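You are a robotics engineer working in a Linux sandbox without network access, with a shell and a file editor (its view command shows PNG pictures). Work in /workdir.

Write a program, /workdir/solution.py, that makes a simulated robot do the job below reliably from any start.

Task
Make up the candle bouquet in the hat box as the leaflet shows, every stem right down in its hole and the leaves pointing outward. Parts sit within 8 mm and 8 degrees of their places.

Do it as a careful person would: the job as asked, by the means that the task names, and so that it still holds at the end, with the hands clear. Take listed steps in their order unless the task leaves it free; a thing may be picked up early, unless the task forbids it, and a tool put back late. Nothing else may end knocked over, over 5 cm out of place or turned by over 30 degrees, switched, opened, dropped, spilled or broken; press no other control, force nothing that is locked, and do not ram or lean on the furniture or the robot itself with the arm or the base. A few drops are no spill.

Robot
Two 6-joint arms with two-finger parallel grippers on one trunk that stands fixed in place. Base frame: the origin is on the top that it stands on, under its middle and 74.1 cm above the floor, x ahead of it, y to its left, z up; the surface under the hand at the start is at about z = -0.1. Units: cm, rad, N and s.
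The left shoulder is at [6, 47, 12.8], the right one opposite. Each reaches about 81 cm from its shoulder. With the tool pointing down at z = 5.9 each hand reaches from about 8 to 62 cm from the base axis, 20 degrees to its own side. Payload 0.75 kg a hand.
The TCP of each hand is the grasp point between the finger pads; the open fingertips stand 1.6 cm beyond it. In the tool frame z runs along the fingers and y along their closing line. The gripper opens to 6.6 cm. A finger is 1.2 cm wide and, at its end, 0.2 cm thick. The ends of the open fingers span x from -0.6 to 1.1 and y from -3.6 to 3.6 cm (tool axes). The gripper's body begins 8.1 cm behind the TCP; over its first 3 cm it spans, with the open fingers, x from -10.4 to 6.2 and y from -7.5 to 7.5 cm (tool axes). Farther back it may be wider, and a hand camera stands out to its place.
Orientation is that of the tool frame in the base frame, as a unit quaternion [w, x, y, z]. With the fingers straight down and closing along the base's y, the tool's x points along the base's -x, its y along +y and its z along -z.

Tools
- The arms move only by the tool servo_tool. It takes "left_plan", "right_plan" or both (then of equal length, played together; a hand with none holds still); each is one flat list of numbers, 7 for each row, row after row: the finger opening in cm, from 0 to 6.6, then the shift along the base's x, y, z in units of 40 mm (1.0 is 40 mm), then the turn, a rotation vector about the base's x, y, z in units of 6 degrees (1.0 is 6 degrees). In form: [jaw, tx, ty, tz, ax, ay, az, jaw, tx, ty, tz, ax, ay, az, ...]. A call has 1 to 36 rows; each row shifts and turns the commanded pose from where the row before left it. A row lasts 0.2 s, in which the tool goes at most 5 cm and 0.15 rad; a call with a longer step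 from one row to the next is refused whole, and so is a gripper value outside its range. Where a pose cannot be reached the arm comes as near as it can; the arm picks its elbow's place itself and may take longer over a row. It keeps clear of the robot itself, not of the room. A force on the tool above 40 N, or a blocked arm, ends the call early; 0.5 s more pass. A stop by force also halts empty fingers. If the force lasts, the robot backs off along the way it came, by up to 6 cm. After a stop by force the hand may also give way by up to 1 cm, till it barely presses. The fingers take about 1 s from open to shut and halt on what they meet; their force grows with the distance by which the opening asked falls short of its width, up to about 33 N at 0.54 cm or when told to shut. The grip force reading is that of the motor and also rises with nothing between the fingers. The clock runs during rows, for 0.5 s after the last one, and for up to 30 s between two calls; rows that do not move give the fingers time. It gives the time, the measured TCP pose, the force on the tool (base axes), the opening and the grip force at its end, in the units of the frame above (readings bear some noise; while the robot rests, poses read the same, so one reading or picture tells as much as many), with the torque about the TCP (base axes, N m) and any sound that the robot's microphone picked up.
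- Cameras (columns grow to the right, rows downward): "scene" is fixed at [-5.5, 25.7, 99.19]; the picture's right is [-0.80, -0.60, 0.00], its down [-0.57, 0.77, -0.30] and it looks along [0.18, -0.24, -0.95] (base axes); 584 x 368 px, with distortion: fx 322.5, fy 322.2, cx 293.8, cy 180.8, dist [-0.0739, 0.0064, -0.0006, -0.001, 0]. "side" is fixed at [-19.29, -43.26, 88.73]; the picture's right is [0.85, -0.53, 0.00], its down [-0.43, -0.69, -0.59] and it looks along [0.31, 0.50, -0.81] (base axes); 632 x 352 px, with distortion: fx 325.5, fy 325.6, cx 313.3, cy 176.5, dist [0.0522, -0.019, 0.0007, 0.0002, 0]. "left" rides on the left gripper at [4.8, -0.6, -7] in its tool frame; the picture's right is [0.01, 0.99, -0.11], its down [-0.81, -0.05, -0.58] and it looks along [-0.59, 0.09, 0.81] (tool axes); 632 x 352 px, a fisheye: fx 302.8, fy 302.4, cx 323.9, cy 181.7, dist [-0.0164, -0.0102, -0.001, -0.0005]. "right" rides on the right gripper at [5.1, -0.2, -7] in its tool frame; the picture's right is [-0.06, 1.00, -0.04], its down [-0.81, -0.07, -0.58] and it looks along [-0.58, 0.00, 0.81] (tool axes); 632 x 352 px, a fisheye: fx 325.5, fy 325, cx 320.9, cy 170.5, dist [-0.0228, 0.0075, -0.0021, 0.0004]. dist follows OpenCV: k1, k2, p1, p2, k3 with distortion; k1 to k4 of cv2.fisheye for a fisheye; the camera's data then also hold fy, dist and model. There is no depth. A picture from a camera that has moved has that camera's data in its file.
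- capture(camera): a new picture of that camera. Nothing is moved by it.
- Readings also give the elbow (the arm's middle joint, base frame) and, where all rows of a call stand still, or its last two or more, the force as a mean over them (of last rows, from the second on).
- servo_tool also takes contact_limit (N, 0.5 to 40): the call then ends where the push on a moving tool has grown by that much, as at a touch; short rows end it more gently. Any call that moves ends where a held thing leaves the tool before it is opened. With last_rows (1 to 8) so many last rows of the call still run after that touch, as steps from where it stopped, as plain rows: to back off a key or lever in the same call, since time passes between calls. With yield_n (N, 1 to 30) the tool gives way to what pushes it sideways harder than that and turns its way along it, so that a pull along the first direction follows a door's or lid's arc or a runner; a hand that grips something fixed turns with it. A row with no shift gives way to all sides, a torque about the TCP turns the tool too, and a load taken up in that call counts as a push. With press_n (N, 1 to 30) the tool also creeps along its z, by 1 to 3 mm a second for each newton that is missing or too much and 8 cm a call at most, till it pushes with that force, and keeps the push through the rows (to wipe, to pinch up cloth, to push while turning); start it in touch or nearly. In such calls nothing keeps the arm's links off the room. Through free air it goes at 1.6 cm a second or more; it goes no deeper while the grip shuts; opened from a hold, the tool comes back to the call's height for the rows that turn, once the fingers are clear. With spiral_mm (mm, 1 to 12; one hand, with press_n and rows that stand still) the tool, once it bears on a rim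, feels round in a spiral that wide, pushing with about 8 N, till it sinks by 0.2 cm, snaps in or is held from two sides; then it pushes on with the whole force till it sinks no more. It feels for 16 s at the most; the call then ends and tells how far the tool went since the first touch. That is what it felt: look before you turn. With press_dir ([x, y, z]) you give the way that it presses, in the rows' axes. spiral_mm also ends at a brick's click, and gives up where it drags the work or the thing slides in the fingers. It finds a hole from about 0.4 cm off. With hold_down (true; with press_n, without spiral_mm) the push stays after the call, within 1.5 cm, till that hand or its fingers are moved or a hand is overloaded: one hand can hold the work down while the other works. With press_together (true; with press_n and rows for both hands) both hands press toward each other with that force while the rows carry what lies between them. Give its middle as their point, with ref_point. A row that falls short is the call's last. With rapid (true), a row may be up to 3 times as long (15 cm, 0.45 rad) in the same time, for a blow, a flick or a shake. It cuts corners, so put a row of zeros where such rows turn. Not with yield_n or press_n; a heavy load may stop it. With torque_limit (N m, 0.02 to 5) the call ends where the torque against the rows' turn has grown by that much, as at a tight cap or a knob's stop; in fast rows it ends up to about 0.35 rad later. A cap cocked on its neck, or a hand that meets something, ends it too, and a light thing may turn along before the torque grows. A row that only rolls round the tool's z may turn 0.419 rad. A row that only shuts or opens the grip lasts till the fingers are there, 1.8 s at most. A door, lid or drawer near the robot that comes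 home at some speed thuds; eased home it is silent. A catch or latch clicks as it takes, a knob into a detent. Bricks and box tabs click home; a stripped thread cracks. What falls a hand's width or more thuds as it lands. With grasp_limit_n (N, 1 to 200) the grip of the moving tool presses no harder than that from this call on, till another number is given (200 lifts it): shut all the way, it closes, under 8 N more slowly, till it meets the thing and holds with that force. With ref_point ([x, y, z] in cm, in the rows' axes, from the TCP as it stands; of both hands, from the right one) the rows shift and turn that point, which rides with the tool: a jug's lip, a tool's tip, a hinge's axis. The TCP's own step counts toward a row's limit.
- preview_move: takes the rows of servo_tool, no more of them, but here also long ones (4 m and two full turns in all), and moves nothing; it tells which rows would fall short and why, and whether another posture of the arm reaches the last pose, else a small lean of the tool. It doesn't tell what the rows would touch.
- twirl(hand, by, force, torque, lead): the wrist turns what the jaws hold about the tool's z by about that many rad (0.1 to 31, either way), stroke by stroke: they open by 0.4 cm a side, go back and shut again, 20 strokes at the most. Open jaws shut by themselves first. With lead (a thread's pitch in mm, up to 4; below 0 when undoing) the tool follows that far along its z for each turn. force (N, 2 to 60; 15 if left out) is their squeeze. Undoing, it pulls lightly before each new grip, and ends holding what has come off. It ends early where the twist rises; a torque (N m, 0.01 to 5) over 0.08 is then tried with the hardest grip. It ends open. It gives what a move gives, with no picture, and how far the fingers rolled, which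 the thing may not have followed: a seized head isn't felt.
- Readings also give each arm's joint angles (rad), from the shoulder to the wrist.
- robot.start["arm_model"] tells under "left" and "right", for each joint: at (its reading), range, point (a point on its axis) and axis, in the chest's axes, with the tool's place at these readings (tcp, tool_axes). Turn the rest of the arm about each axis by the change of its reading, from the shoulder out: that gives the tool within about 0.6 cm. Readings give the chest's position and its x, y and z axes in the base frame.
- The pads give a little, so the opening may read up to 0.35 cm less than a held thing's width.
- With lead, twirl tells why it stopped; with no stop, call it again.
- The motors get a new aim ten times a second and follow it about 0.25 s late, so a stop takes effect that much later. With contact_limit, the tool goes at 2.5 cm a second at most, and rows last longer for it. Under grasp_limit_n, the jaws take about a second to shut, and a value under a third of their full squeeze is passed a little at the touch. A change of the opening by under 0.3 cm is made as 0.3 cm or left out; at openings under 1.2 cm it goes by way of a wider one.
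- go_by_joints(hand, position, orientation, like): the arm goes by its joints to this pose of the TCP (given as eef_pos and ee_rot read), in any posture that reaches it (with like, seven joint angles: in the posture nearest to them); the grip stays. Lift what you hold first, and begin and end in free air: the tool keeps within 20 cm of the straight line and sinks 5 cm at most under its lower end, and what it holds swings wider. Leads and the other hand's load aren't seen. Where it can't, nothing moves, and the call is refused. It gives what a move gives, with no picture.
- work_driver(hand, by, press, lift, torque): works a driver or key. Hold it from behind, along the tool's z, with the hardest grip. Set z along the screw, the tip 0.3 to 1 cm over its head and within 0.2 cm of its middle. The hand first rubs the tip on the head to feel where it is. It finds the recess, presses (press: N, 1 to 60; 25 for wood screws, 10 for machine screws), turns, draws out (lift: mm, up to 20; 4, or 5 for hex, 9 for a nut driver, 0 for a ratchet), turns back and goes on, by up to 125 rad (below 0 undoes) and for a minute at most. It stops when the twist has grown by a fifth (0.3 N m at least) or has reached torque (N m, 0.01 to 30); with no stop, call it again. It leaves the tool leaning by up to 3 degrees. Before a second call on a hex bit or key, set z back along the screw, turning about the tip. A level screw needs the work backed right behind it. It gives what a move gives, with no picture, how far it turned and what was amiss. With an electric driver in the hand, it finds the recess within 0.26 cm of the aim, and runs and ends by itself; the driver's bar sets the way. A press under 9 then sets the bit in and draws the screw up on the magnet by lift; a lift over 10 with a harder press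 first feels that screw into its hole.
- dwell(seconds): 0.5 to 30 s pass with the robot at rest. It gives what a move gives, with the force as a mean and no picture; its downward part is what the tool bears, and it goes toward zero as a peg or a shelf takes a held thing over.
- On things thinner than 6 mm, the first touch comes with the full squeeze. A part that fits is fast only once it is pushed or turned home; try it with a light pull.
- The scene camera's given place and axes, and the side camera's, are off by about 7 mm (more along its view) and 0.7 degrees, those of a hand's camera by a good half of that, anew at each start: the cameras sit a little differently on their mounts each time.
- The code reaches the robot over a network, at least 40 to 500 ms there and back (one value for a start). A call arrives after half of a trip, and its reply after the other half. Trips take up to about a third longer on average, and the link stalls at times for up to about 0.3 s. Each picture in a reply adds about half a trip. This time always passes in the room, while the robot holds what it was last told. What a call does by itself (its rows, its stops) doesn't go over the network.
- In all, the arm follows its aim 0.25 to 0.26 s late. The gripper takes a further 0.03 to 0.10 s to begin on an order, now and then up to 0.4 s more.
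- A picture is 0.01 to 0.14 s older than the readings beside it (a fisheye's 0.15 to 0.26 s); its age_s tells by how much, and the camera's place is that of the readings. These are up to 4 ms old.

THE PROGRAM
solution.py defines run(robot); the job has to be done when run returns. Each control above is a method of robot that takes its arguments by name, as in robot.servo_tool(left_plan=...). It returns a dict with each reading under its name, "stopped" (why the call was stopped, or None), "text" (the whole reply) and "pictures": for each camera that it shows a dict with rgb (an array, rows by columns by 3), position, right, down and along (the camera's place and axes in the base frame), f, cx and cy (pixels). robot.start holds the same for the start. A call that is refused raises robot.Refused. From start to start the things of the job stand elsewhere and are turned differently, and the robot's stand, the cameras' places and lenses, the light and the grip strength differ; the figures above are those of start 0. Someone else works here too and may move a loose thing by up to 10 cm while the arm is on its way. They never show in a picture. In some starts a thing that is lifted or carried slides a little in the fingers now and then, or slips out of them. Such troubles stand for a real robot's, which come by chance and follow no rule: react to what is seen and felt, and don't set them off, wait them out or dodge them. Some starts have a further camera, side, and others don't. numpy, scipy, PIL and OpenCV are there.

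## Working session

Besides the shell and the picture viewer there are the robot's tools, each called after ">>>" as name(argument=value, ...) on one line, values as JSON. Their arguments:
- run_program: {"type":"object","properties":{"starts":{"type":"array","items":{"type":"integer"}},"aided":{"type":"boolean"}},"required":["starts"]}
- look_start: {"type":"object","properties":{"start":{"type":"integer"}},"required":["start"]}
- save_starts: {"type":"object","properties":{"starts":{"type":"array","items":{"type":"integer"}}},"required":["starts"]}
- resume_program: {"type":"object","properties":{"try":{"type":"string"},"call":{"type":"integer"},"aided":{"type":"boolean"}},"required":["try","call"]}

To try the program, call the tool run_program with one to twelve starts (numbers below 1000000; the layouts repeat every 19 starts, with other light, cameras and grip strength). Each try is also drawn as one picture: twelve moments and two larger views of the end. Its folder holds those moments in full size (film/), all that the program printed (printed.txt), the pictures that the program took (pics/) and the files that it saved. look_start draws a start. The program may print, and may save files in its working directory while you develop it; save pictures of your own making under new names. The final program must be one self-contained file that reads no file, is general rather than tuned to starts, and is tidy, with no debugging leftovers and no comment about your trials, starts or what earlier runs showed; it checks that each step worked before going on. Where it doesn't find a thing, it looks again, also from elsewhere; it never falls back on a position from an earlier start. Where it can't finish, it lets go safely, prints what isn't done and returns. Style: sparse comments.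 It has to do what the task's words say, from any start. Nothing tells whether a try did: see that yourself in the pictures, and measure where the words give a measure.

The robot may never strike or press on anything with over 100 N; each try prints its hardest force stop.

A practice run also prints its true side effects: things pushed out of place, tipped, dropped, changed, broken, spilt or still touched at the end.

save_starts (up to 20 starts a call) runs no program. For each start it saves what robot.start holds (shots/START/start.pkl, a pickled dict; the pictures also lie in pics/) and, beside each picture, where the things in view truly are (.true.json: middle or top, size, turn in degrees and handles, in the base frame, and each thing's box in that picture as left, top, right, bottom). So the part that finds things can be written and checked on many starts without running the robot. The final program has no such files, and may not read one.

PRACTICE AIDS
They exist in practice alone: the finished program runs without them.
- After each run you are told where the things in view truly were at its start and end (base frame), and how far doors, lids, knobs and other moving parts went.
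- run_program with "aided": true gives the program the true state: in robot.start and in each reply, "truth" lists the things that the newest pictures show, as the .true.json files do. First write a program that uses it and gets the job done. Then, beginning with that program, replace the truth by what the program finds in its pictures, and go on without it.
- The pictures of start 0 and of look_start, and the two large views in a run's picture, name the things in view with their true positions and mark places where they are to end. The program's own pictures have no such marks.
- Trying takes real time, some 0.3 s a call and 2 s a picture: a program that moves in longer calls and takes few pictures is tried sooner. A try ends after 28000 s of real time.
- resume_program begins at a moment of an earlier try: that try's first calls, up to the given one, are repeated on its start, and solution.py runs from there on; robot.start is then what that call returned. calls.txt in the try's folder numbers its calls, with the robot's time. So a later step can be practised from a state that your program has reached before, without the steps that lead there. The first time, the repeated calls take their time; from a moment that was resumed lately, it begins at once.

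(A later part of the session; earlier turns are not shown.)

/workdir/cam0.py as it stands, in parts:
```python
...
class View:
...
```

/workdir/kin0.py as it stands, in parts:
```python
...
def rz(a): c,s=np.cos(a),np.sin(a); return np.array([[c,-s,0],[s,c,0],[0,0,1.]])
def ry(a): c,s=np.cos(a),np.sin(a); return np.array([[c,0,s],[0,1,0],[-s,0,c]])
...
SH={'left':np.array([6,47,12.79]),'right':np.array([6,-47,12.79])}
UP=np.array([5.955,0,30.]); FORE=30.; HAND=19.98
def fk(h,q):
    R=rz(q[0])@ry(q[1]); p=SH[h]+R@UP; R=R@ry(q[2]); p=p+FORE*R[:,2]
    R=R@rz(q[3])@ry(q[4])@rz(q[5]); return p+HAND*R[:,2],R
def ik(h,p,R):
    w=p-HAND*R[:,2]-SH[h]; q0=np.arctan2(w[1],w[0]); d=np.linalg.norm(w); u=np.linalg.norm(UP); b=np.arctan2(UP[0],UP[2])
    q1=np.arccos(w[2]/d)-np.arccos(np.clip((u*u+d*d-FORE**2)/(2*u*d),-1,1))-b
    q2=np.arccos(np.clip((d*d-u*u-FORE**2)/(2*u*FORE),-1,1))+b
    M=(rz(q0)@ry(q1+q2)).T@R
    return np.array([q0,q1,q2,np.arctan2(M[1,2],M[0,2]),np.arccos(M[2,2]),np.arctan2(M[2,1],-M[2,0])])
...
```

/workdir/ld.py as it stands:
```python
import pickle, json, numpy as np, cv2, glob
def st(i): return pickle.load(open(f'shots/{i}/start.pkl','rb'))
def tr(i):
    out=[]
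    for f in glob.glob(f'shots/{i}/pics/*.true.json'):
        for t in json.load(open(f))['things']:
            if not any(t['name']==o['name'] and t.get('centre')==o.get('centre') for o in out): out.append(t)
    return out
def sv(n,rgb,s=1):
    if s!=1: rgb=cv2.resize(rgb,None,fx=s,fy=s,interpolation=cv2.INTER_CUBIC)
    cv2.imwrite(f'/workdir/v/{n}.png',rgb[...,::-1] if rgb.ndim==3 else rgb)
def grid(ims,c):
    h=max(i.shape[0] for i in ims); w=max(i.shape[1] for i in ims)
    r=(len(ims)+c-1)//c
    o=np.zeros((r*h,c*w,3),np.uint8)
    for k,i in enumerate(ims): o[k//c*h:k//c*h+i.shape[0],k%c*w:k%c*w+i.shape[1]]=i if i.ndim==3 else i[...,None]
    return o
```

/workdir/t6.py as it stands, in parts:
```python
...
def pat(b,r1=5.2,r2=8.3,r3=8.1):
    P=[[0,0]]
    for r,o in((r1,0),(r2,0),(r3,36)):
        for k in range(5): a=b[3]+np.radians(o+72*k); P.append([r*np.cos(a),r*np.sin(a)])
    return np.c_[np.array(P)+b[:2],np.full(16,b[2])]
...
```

View /workdir/v/a.png

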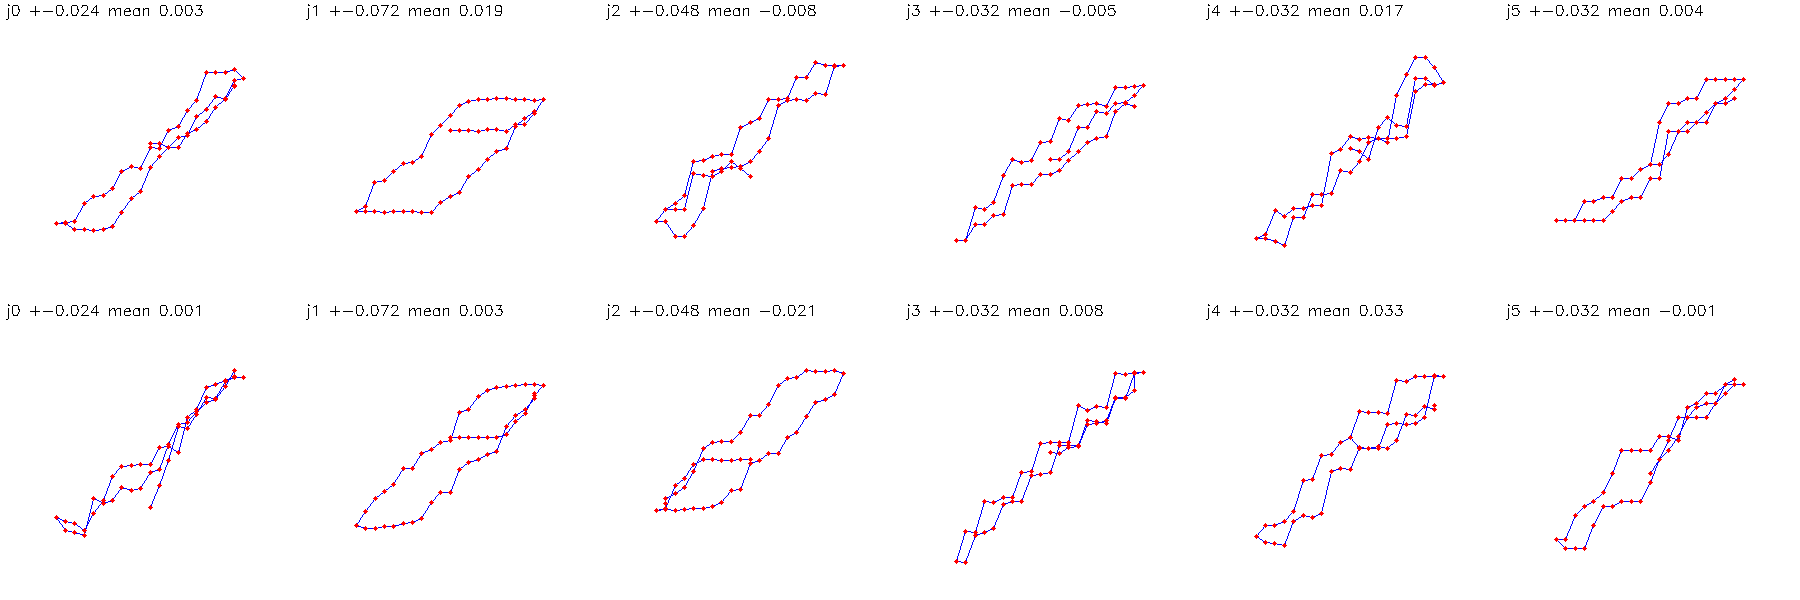

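```bash
cd /workdir; cat > t9.py <<'E'
exec(open('t6.py').read().split('D={}')[0])
D=pickle.load(open('cal.pkl','rb'))
OUT={}
for i in (0,1,9):
    b=D[i,'left'][0]
    def pose(h,x,q):
        _,mt,mR,_=D[i,h]; p,R=fk(h,q+np.r_[x[:5],0])
        return p+R@(mt+x[5:8]),R@Rot.from_rotvec(x[8:11]).as_matrix()@mR
    sig=np.array(([.03]*5+[.25]*3+[.005,.005,.04])*2+[.03,.03,.5,.01,.03,.03,.03])
    def res(x):
        P=pat(b+x[22:26],*(np.array([5.2,8.3,8.1])*(1+x[26:29]))); o=[x/sig]
        for k,h in enumerate(SH):
            for v,q,hh,idx,q2 in D[i,h][3]:
                p,R=pose(h,x[11*k:11*k+11],q); o.append((v.px((P[idx]-p)@R)-hh).ravel())
        return np.concatenate(o)
    s=least_squares(res,np.zeros(29),loss='soft_l1',f_scale=1); x=s.x
    print(i,np.median(np.abs(s.fun[29:]))*1.5,x[22:26],np.array([5.2,8.3,8.1])*(1+x[26:29]),x[5:8],x[16:19],np.degrees(x[:5]),np.degrees(x[11:16]),np.degrees(x[[10,21]]))
    Ls=[[(c,C,r,tag) for tag,c,C,r in pickle.load(open(f'runs/004_start{i}/log.pkl','rb')) if tag in('cap','rack')]]
    if i==0: Ls.append([(c,None,r,'old') for c,r in pickle.load(open('runs/003_start0/log.pkl','rb')) if c in SH])
    for k,h in enumerate(SH):
        _,mt,mR,_=D[i,h]; OUT[i,h]=[]
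        for c,C,r,tag in sum(Ls,[]):
            if c!=h: continue
            v=View(r['pictures'][c]); R=v.R@mR.T; q=ik(h,v.p-R@mt,R); xx=x[11*k:11*k+11]
            v.p,v.R=pose(h,xx,q); v.tag=tag; v.jaw=C and C[h]; v.mt=mt+xx[5:8]; v.mR=Rot.from_rotvec(xx[8:11]).as_matrix()@mR
            OUT[i,h].append(v)
pickle.dump(OUT,open('views.pkl','wb'))
sv('a',grid([v.rgb for v in OUT[1,'right'] if v.tag=='rack'],3),.85)
E
python3 t9.py
```

```text
0 0.3448070609973328 [ 0.1  -0.38  0.35 -0.02] [5.18 8.26 8.06] [ 0.01 -0.33  0.07] [ 0.05 -0.04 -0.78] [ 0.1  -0.35 -0.23 -3.11 -1.52] [-0.71 -0.35  0.35  0.01  1.26] [ 0.5  -0.38]
1 0.3905285790245472 [0.15 0.   0.21 0.02] [5.19 8.28 8.08] [ 0.19 -0.12 -0.14] [-0.63  0.37  0.48] [ 1.35 -0.28  0.19 -2.59  0.74] [ 0.6  -0.38  0.27  0.22 -2.13] [0.13 3.47]
9 0.3928187985274221 [ 0.05 -0.07  0.06 -0.  ] [5.19 8.28 8.09] [-0.28  0.03  0.16] [-0.09  0.11 -0.07] [ 1.6  -0.42  0.14 -4.25  0.35] [ 0.65 -0.41 -0.29 -0.26 -1.11] [-0.36  1.37]
```

View /workdir/v/a.png

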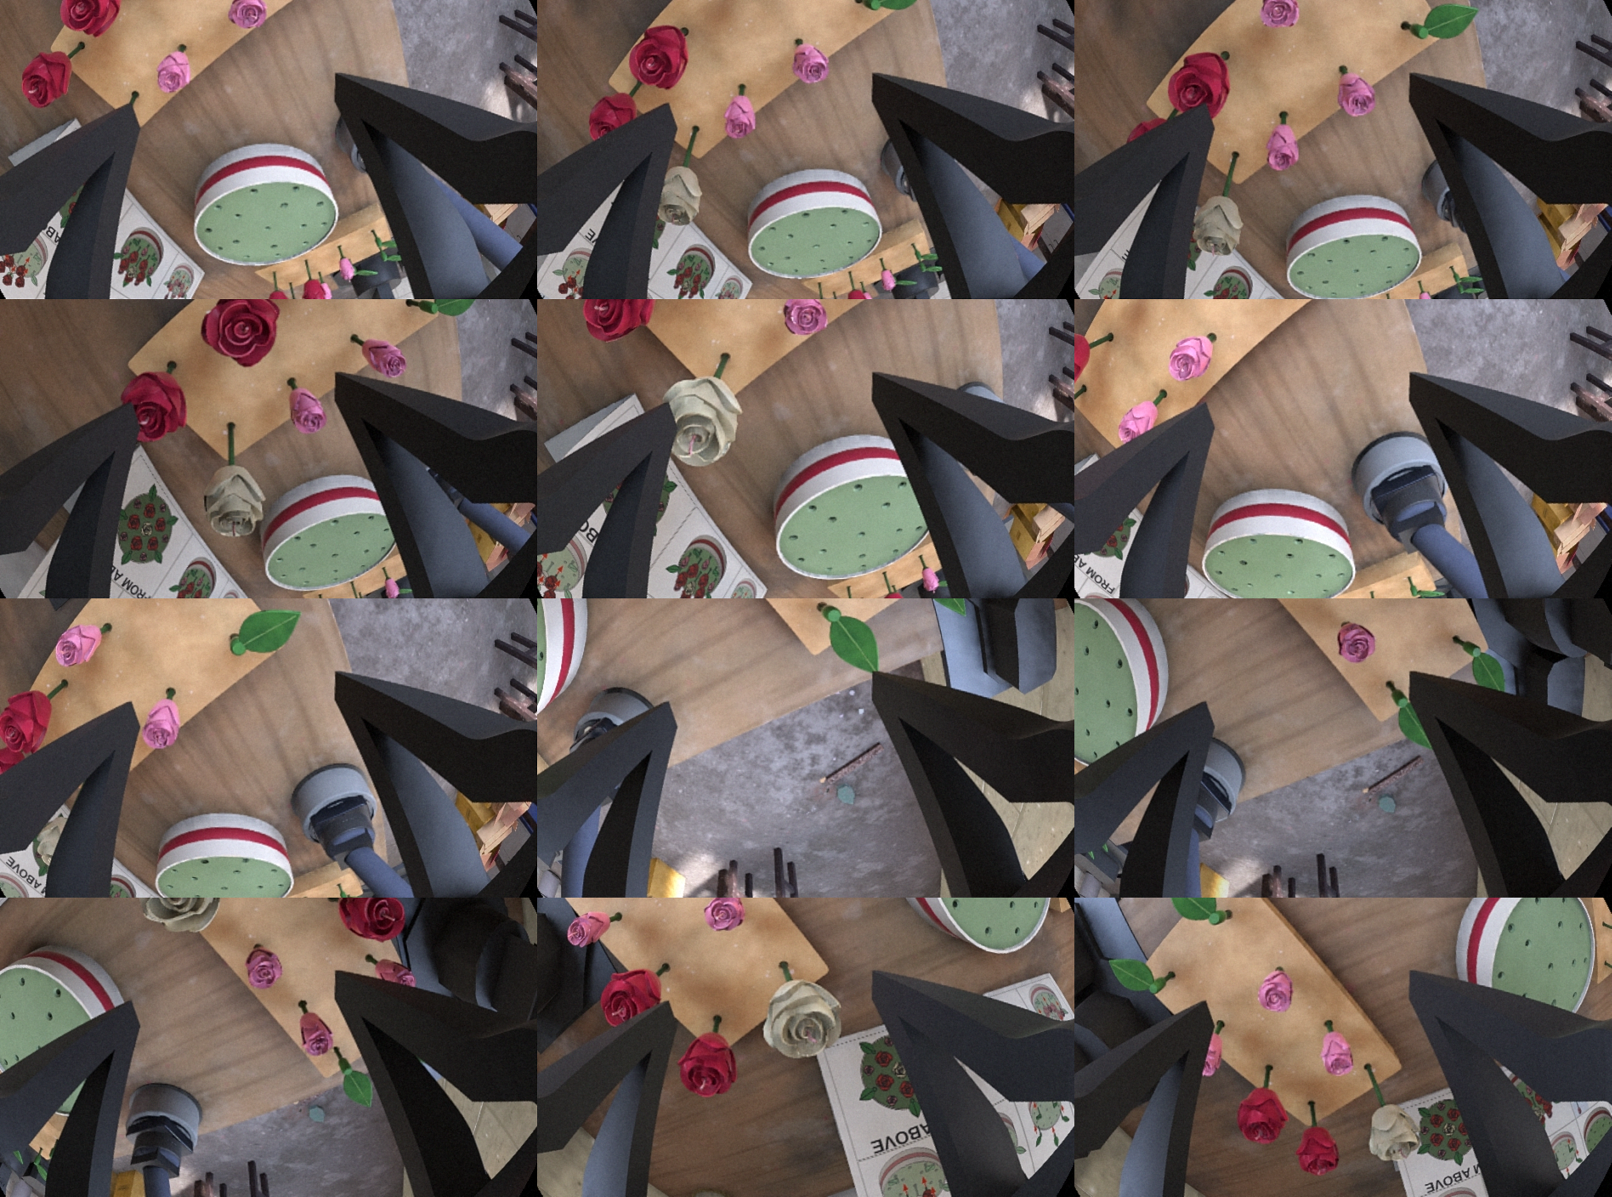

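>>> save_starts(starts=[19,20,21,22,23,24,25,26,27,28,29,30,31,32,33,34,35,36,37,38])

```text
shots/19: start.pkl, pics/000_scene.true.json, pics/000_right.true.json, pics/000_left.true.json, pics/000_side.true.json
shots/20: start.pkl, pics/000_scene.true.json, pics/000_right.true.json, pics/000_left.true.json, pics/000_side.true.json
shots/21: start.pkl, pics/000_scene.true.json, pics/000_right.true.json, pics/000_left.true.json, pics/000_side.true.json
shots/22: start.pkl, pics/000_scene.true.json, pics/000_right.true.json, pics/000_left.true.json, pics/000_side.true.json
shots/23: start.pkl, pics/000_scene.true.json, pics/000_right.true.json, pics/000_left.true.json, pics/000_side.true.json
shots/24: start.pkl, pics/000_scene.true.json, pics/000_right.true.json, pics/000_left.true.json, pics/000_side.true.json
shots/25: start.pkl, pics/000_scene.true.json, pics/000_right.true.json, pics/000_left.true.json, pics/000_side.true.json
shots/26: start.pkl, pics/000_scene.true.json, pics/000_right.true.json, pics/000_left.true.json, pics/000_side.true.json
shots/27: start.pkl, pics/000_scene.true.json, pics/000_right.true.json, pics/000_left.true.json, pics/000_side.true.json
shots/28: start.pkl, pics/000_scene.true.json, pics/000_right.true.json, pics/000_left.true.json, pics/000_side.true.json
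shots/29: start.pkl, pics/000_scene.true.json, pics/000_right.true.json, pics/000_left.true.json, pics/000_side.true.json
shots/30: start.pkl, pics/000_scene.true.json, pics/000_right.true.json, pics/000_left.true.json, pics/000_side.true.json
shots/31: start.pkl, pics/000_scene.true.json, pics/000_right.true.json, pics/000_left.true.json, pics/000_side.true.json
shots/32: start.pkl, pics/000_scene.true.json, pics/000_right.true.json, pics/000_left.true.json, pics/000_side.true.json
shots/33: start.pkl, pics/000_scene.true.json, pics/000_right.true.json, pics/000_left.true.json, pics/000_side.true.json
shots/34: start.pkl, pics/000_scene.true.json, pics/000_right.true.json, pics/000_left.true.json, pics/000_side.true.json
shots/35: start.pkl, pics/000_scene.true.json, pics/000_right.true.json, pics/000_left.true.json, pics/000_side.true.json
shots/36: start.pkl, pics/000_scene.true.json, pics/000_right.true.json, pics/000_left.true.json, pics/000_side.true.json
shots/37: start.pkl, pics/000_scene.true.json, pics/000_right.true.json, pics/000_left.true.json, pics/000_side.true.json
shots/38: start.pkl, pics/000_scene.true.json, pics/000_right.true.json, pics/000_left.true.json, pics/000_side.true.json
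```

```bash
cd /workdir; cat > t10.py <<'E'
from ld import *; from cam0 import *
V=pickle.load(open('views.pkl','rb'))
ims=[]
for key in [(0,'left'),(0,'right'),(1,'right'),(9,'left')]:
    for jaw in (6.6,1.0):
        vs=[v for v in V[key] if v.tag=='cap' and v.jaw==jaw]; v=vs[0]
        m=np.mean([v.rgb for v in vs],0); m=(255*(m/255)**.6).astype(np.uint8)
        for s in ((-1,1) if jaw>2 else (0,)):
            c=v.px((np.array([0,s*3.3,1.0])-v.mt)@v.mR).astype(int)-50
            im=cv2.resize(m[c[1]:c[1]+100,c[0]:c[0]+100],None,fx=3,fy=3,interpolation=cv2.INTER_CUBIC)
            for P in [(.6,1.6),(-.6,1.6),(0,0)]:
              for ss in (-1,1):
                u=(v.px((np.array([P[0],ss*jaw/2,P[1]])-v.mt)@v.mR)-c+.5)*3
                cv2.circle(im,tuple(map(int,u)),2,(255,0,0),-1)
            ims.append(im)
sv('a',grid(ims,6),.9)
for i in range(19,39):
    T=tr(i); print(i,'side' in st(i)['pictures'],[''.join(t['name'][-1] for t in sorted(T,key=lambda t:t['centre'][0]) if t['centre'][1]*s>10) for s in(1,-1)],[(t['centre'],t['yaw']) for t in T if t['name']=='hat box'],[t['yaw'] for t in T if t['name']=='wax leaf'])
E
python3 t10.py
```

```text
19 True ['fffddee', 'ffddedee'] [([19.3, 0.1, 3.3], -95.0)] [-180.0, -180.0, -180.0, 175.0, 175.0]
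20 True ['fffddeee', 'ffdddee'] [([18.9, 4.3, 3.2], -84.0)] [-175.0, -175.0, -175.0, -166.0, -166.0]
21 True ['fffddeee', 'ffdddee'] [([20.5, 3.2, 3.0], -60.0)] [-177.0, -177.0, -177.0, -171.0, -171.0]
22 True ['fffddeee', 'ffddede'] [([18.5, -6.0, 3.1], -89.0)] [-169.0, -169.0, -169.0, 179.0, 179.0]
23 True ['fffdedee', 'ffddede'] [([19.5, -5.0, 2.7], -86.0)] [172.0, 171.0, 172.0, 175.0, 175.0]
24 True ['fffddeee', 'ffdddee'] [([18.4, 2.4, 3.0], -81.0)] [-167.0, -167.0, -167.0, -173.0, -173.0]
25 True ['fffdedee', 'ffddede'] [([19.7, -3.0, 2.5], -78.0)] [174.0, 175.0, 175.0, 177.0, 177.0]
26 True ['fffddeee', 'ffdddee'] [([19.1, -1.5, 3.1], -87.0)] [-172.0, -171.0, -172.0, -170.0, -170.0]
27 True ['fffddeee', 'ffddede'] [([20.0, -1.5, 3.1], -115.0)] [-178.0, -178.0, -178.0, 169.0, 169.0]
28 True ['fffddeee', 'ffddede'] [([16.2, -4.6, 2.4], -97.0)] [-179.0, -179.0, -179.0, 178.0, 178.0]
29 True ['fffddeee', 'ffdddee'] [([18.5, -4.5, 3.0], -80.0)] [-175.0, -175.0, -175.0, -175.0, -175.0]
30 True ['fffddeee', 'ffdddee'] [([20.1, 0.0, 3.3], -74.0)] [-176.0, -176.0, -176.0, -170.0, -170.0]
31 True ['fffddeee', 'ffdddee'] [([17.1, 4.5, 2.6], -82.0)] [-175.0, -175.0, -175.0, -177.0, -178.0]
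32 True ['fffddeee', 'ffddede'] [([18.0, -0.4, 2.9], -83.0)] [-177.0, -177.0, -177.0, 177.0, 177.0]
33 True ['fffddeee', 'ffddede'] [([18.3, -1.8, 2.6], -78.0)] [-175.0, -175.0, -175.0, 177.0, 177.0]
34 True ['fffddeee', 'ffdddee'] [([21.4, 3.4, 2.8], -80.0)] [-165.0, -165.0, -165.0, -172.0, -172.0]
35 True ['fffdedee', 'ffddede'] [([19.9, -1.0, 2.8], -103.0)] [180.0, 180.0, 180.0, 174.0, 175.0]
36 True ['fffdedee', 'ffddede'] [([18.0, -2.9, 3.0], -104.0)] [171.0, 171.0, 171.0, 174.0, 174.0]
37 True ['fffddee', 'ffdddeee'] [([20.4, -0.2, 2.6], -92.0)] [-180.0, -180.0, -180.0, -177.0, -177.0]
38 True ['fffddee', 'ffddedee'] [([19.3, 0.1, 3.3], -95.0)] [-180.0, -180.0, -180.0, 175.0, 175.0]
```

View /workdir/v/a.png

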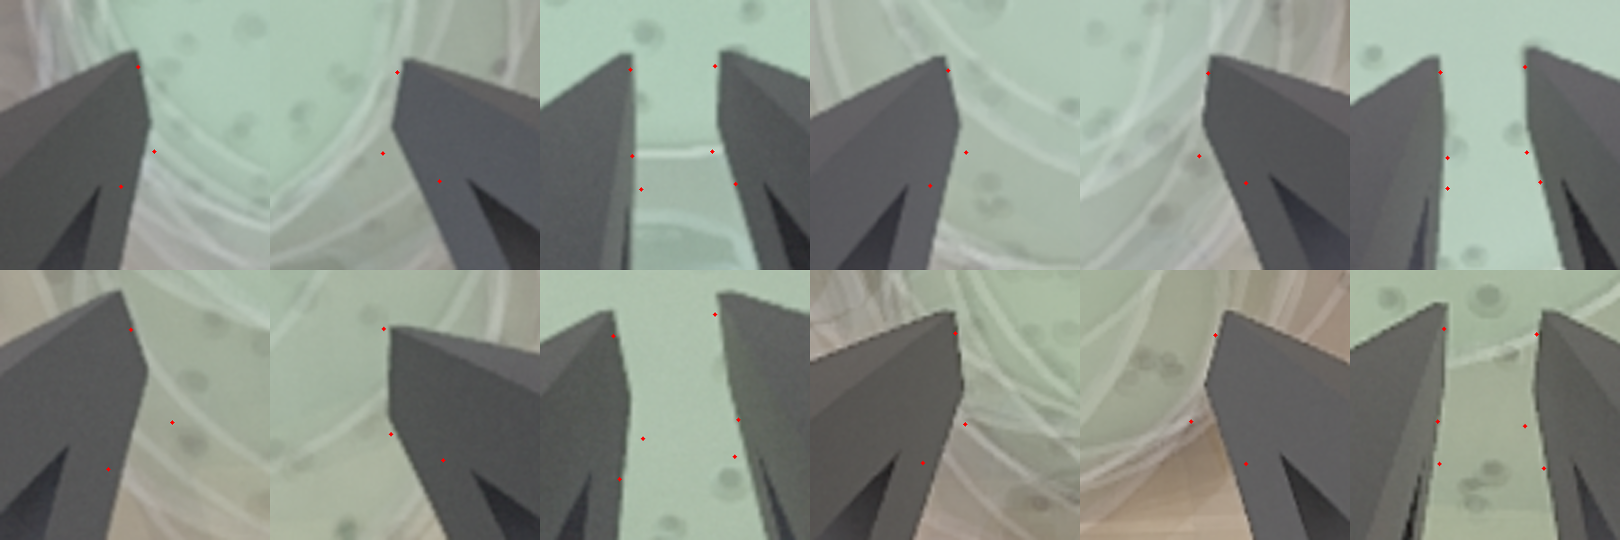

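```bash
cd /workdir; cat > t11.py <<'E'
from ld import *; from cam0 import *
from scipy import ndimage as ni
from scipy.optimize import least_squares
np.set_printoptions(suppress=True,precision=3,linewidth=200)
V=pickle.load(open('views.pkl','rb')); keys=list(V)
M={}
for k in keys:
    for jaw in (6.6,4.2,2.4):
        vs=[v for v in V[k] if v.tag=='cap' and v.jaw==jaw]; M[k,jaw]=(vs[0],np.mean([v.rgb[...,1] for v in vs],0))
def edges(g,jaw,s):
    ax,bx,dy,t,s1,s2,s3,s4=g; y=jaw/2+dy; m=np.array([1,s,1])
    return [(m*[ax+s1*1.5,y+t+s2*1.5,.1],m*[ax,y+t,1.6]),(m*[ax,y,1.6],m*[bx,y,1.6]),(m*[bx,y,1.6],m*[bx-s3*3,y+s4*3,-1.4])]
def pr(k,x,P):
    v=V[k][0]; e=x[8+6*keys.index(k):][:6]
    return v.px((P-Rot.from_rotvec([0,0,e[5]]).apply(v.mt)-e[:3])@Rot.from_rotvec(e[3:]).as_matrix()@v.mR)
x=np.r_[.85,-.15,.06,.2,.1,.3,.1,0,np.zeros(36)]
x[8+6*3+5]=-.06; x[8+6*5+5]=-.024
for w in (9,5,3,3):
    O=[]
    for (k,jaw),(v,im) in M.items():
        for s in(-1,1):
            for j,(a,b) in enumerate(edges(x[:8],jaw,s)):
                pa,pb=pr(k,x,a),pr(k,x,b); d=(pb-pa)/np.linalg.norm(pb-pa); n=np.array([d[1],-d[0]])*-s
                for f in (.2,.5,.8):
                    c=pr(k,x,a+(b-a)*f); ts=np.arange(-w,w,.1)
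                    u=c+ts[:,None]*n; g=ni.gaussian_filter1d(ni.map_coordinates(im,u.T[::-1],order=1),6,order=1)
                    O.append((k,jaw,s,j,f,n,u[g.argmax()]))
    def res(x):
        o=[]
        for k,jaw,s,j,f,n,u in O:
            a,b=edges(x[:8],jaw,s)[j]; o.append((pr(k,x,a+(b-a)*f)-u)@n)
        return np.r_[o,x[8:]/np.tile([.1,.1,2,.005,.005,.2],6),(x[4]-x[6])*3]
    r=least_squares(res,x,loss='cauchy',f_scale=1,max_nfev=15); x=r.x
    print(x[:8],np.median(np.abs(r.fun)))
S={i:st(i) for i in (0,1,9)}
D=pickle.load(open('cal.pkl','rb'))
for i,k in enumerate(keys): e=x[8+6*i:][:6]; print(k,e,'total',Rot.from_rotvec([0,0,e[5]]).apply(V[k][0].mt)+e[:3]-D[k][1])
E
python3 t11.py
```

```text
[ 0.828 -0.167 -0.008  0.225  0.192  0.42   0.291  0.078] 0.14567963031118744
[ 0.834 -0.17  -0.006  0.173  0.19   0.459  0.349  0.098] 0.12847213817228717
[ 0.833 -0.165 -0.007  0.171  0.198  0.448  0.355  0.099] 0.12381903497065855
[ 0.83  -0.163 -0.007  0.183  0.203  0.433  0.356  0.099] 0.11412992487979554
(0, 'left') [ 0.021 -0.046  0.026 -0.     0.    -0.004] total [ 0.032 -0.394  0.099]
(0, 'right') [ 0.017 -0.003 -0.035  0.     0.     0.008] total [ 0.067  0.001 -0.818]
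(1, 'left') [ 0.003 -0.039 -0.    -0.     0.    -0.005] total [ 0.196 -0.183 -0.142]
(1, 'right') [ 0.001  0.001 -0.004  0.001 -0.001 -0.071] total [-0.565  0.08   0.472]
(9, 'left') [-0.07  -0.04   0.004 -0.     0.     0.007] total [-0.341  0.023  0.168]
(9, 'right') [ 0.005 -0.063 -0.112  0.001 -0.    -0.024] total [-0.089 -0.063 -0.184]
```

```bash
cd /workdir; cat > t12.py <<'E'
exec(open('t6.py').read().split('D={}')[0])
D=pickle.load(open('cal.pkl','rb'))
def lever(q):
    e=(ry(q[1])@UP)[0]; f=30*np.sin(q[1]+q[2])
    R3=ry(q[1]+q[2]); R4=R3@rz(q[3]); R=R4@ry(q[4])@rz(q[5]); c=R@[0,0,10.]; d=R@[1.,0,0]
    tq=lambda a,c: np.cross(c,[0,0,-1])@a
    return (1.3*e+f)/30,f/30,tq(R3[:,2],c)/10,tq(R4[:,1],c)/10,tq(R3[:,2],d),tq(R4[:,1],d)
for (i,h),(b,mt,mR,obs) in D.items():
  for mode in (0,1,2,3):
    Q=np.array([o[1] for o in obs]); dQ=np.clip(np.diff(Q,axis=0,prepend=Q[:1])/.02,-1,1); LV=[lever(q) for q in Q]
    def pose(x,k):
        l=LV[k]; qq=Q[k]+np.r_[x[:5],0]
        if mode&1: qq=qq+np.array([0,x[15]*l[0],x[16]*l[1],x[17]*l[2]+x[19]*l[4],x[18]*l[3]+x[20]*l[5],0])
        if mode&2: qq=qq+x[21:27]*dQ[k]
        p,R=fk(h,qq)
        return p+R@(mt+x[5:8]),R@Rot.from_rotvec(x[8:11]).as_matrix()@mR
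    sig=np.array([.04]*5+[.4]*3+[.01,.01,.05]+[.05,.05,.5,.01]+[.03]*6+[.01]*6)
    def res(x):
        P=pat(b+x[11:15]); o=[x/sig]
        for k,(v,q,hh,idx,q2) in enumerate(obs):
            p,R=pose(x,k); o.append((v.px((P[idx]-p)@R)-hh).ravel())
        return np.concatenate(o)
    s=least_squares(res,np.zeros(27),loss='soft_l1',f_scale=1,x_scale=sig); x=s.x
    print(i,h,mode,'rms',(np.median(np.abs(s.fun[27:]))*1.5).round(2),'sag',np.degrees(x[15:21]),'play',np.degrees(x[21:27]),'box',x[11:14])
E
python3 t12.py
```

```text
0 left 0 rms 0.3 sag [0. 0. 0. 0. 0. 0.] play [0. 0. 0. 0. 0. 0.] box [ 0.02 -0.56  0.25]
0 left 1 rms 0.28 sag [ 0.41 -1.15  0.15 -0.42  0.13  0.26] play [0. 0. 0. 0. 0. 0.] box [ 0.02 -0.18  0.45]
0 left 2 rms 0.28 sag [ 0.  0. -0.  0.  0.  0.] play [ 0.    0.   -0.01 -0.   -0.02 -0.  ] box [ 0.02 -0.52  0.31]
0 left 3 rms 0.29 sag [ 0.47 -1.26  0.14 -0.39  0.11  0.24] play [ 0.   -0.01 -0.02  0.   -0.02  0.02] box [ 0.02 -0.15  0.48]
0 right 0 rms 0.36 sag [0. 0. 0. 0. 0. 0.] play [0. 0. 0. 0. 0. 0.] box [-0.02 -0.07 -0.12]
0 right 1 rms 0.33 sag [-0.63 -0.5   0.16 -0.47 -0.32 -0.3 ] play [0. 0. 0. 0. 0. 0.] box [-0.01 -0.01 -0.19]
0 right 2 rms 0.32 sag [-0. -0.  0.  0. -0. -0.] play [ 0.   -0.03  0.05 -0.01  0.05 -0.01] box [-0.01 -0.04 -0.19]
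0 right 3 rms 0.33 sag [-0.54 -0.42  0.1  -0.42 -0.36 -0.34] play [ 0.   -0.01  0.02 -0.01  0.02  0.01] box [-0.01 -0.01 -0.19]
1 left 0 rms 0.31 sag [0. 0. 0. 0. 0. 0.] play [0. 0. 0. 0. 0. 0.] box [ 0.01 -0.22  0.01]
1 left 1 rms 0.3 sag [ 0.44 -0.49  0.12  0.14  0.18  0.18] play [0. 0. 0. 0. 0. 0.] box [ 0.01 -0.07  0.07]
1 left 2 rms 0.31 sag [-0. -0. -0.  0. -0.  0.] play [-0.    0.01 -0.01  0.   -0.01  0.  ] box [ 0.01 -0.16  0.07]
1 left 3 rms 0.32 sag [ 0.5  -0.43  0.17  0.2   0.18  0.18] play [ 0.   -0.02 -0.01  0.   -0.01  0.01] box [ 0.01 -0.06  0.07]
1 right 0 rms 0.47 sag [0. 0. 0. 0. 0. 0.] play [0. 0. 0. 0. 0. 0.] box [0.02 0.14 0.08]
1 right 1 rms 0.47 sag [ 0.24  1.21  0.18 -0.92 -0.04  0.01] play [0. 0. 0. 0. 0. 0.] box [0.01 0.   0.51]
1 right 2 rms 0.49 sag [ 0.  0.  0. -0. -0. -0.] play [-0.    0.02  0.02 -0.01  0.01  0.01] box [0.02 0.13 0.11]
1 right 3 rms 0.47 sag [ 0.2   1.43  0.25 -0.81 -0.05  0.01] play [ 0.    0.03  0.04  0.    0.02 -0.02] box [ 0.   -0.    0.49]
9 left 0 rms 0.35 sag [0. 0. 0. 0. 0. 0.] play [0. 0. 0. 0. 0. 0.] box [ 0.01 -0.25 -0.12]
9 left 1 rms 0.34 sag [ 0.04 -0.06  0.03 -0.28 -0.32 -0.3 ] play [0. 0. 0. 0. 0. 0.] box [ 0.01 -0.2   0.04]
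9 left 2 rms 0.35 sag [ 0. -0. -0.  0. -0. -0.] play [ 0.   -0.   -0.01  0.    0.01 -0.  ] box [ 0.01 -0.23 -0.12]
9 left 3 rms 0.34 sag [ 0.02 -0.17  0.22 -0.26 -0.3  -0.3 ] play [ 0.01  0.   -0.01  0.01 -0.    0.02] box [ 0.01 -0.18  0.02]
9 right 0 rms 0.37 sag [0. 0. 0. 0. 0. 0.] play [0. 0. 0. 0. 0. 0.] box [0.01 0.02 0.04]
9 right 1 rms 0.35 sag [ 0.04 -1.23  0.49  0.06  0.06  0.06] play [0. 0. 0. 0. 0. 0.] box [ 0.    0.01 -0.12]
9 right 2 rms 0.37 sag [-0. -0.  0. -0.  0.  0.] play [-0.01 -0.01 -0.01  0.   -0.03  0.  ] box [0.01 0.03 0.1 ]
9 right 3 rms 0.35 sag [ 0.03 -0.87  0.67 -0.05  0.16  0.17] play [-0.01 -0.01 -0.01  0.02 -0.04  0.01] box [ 0.    0.01 -0.05]
```

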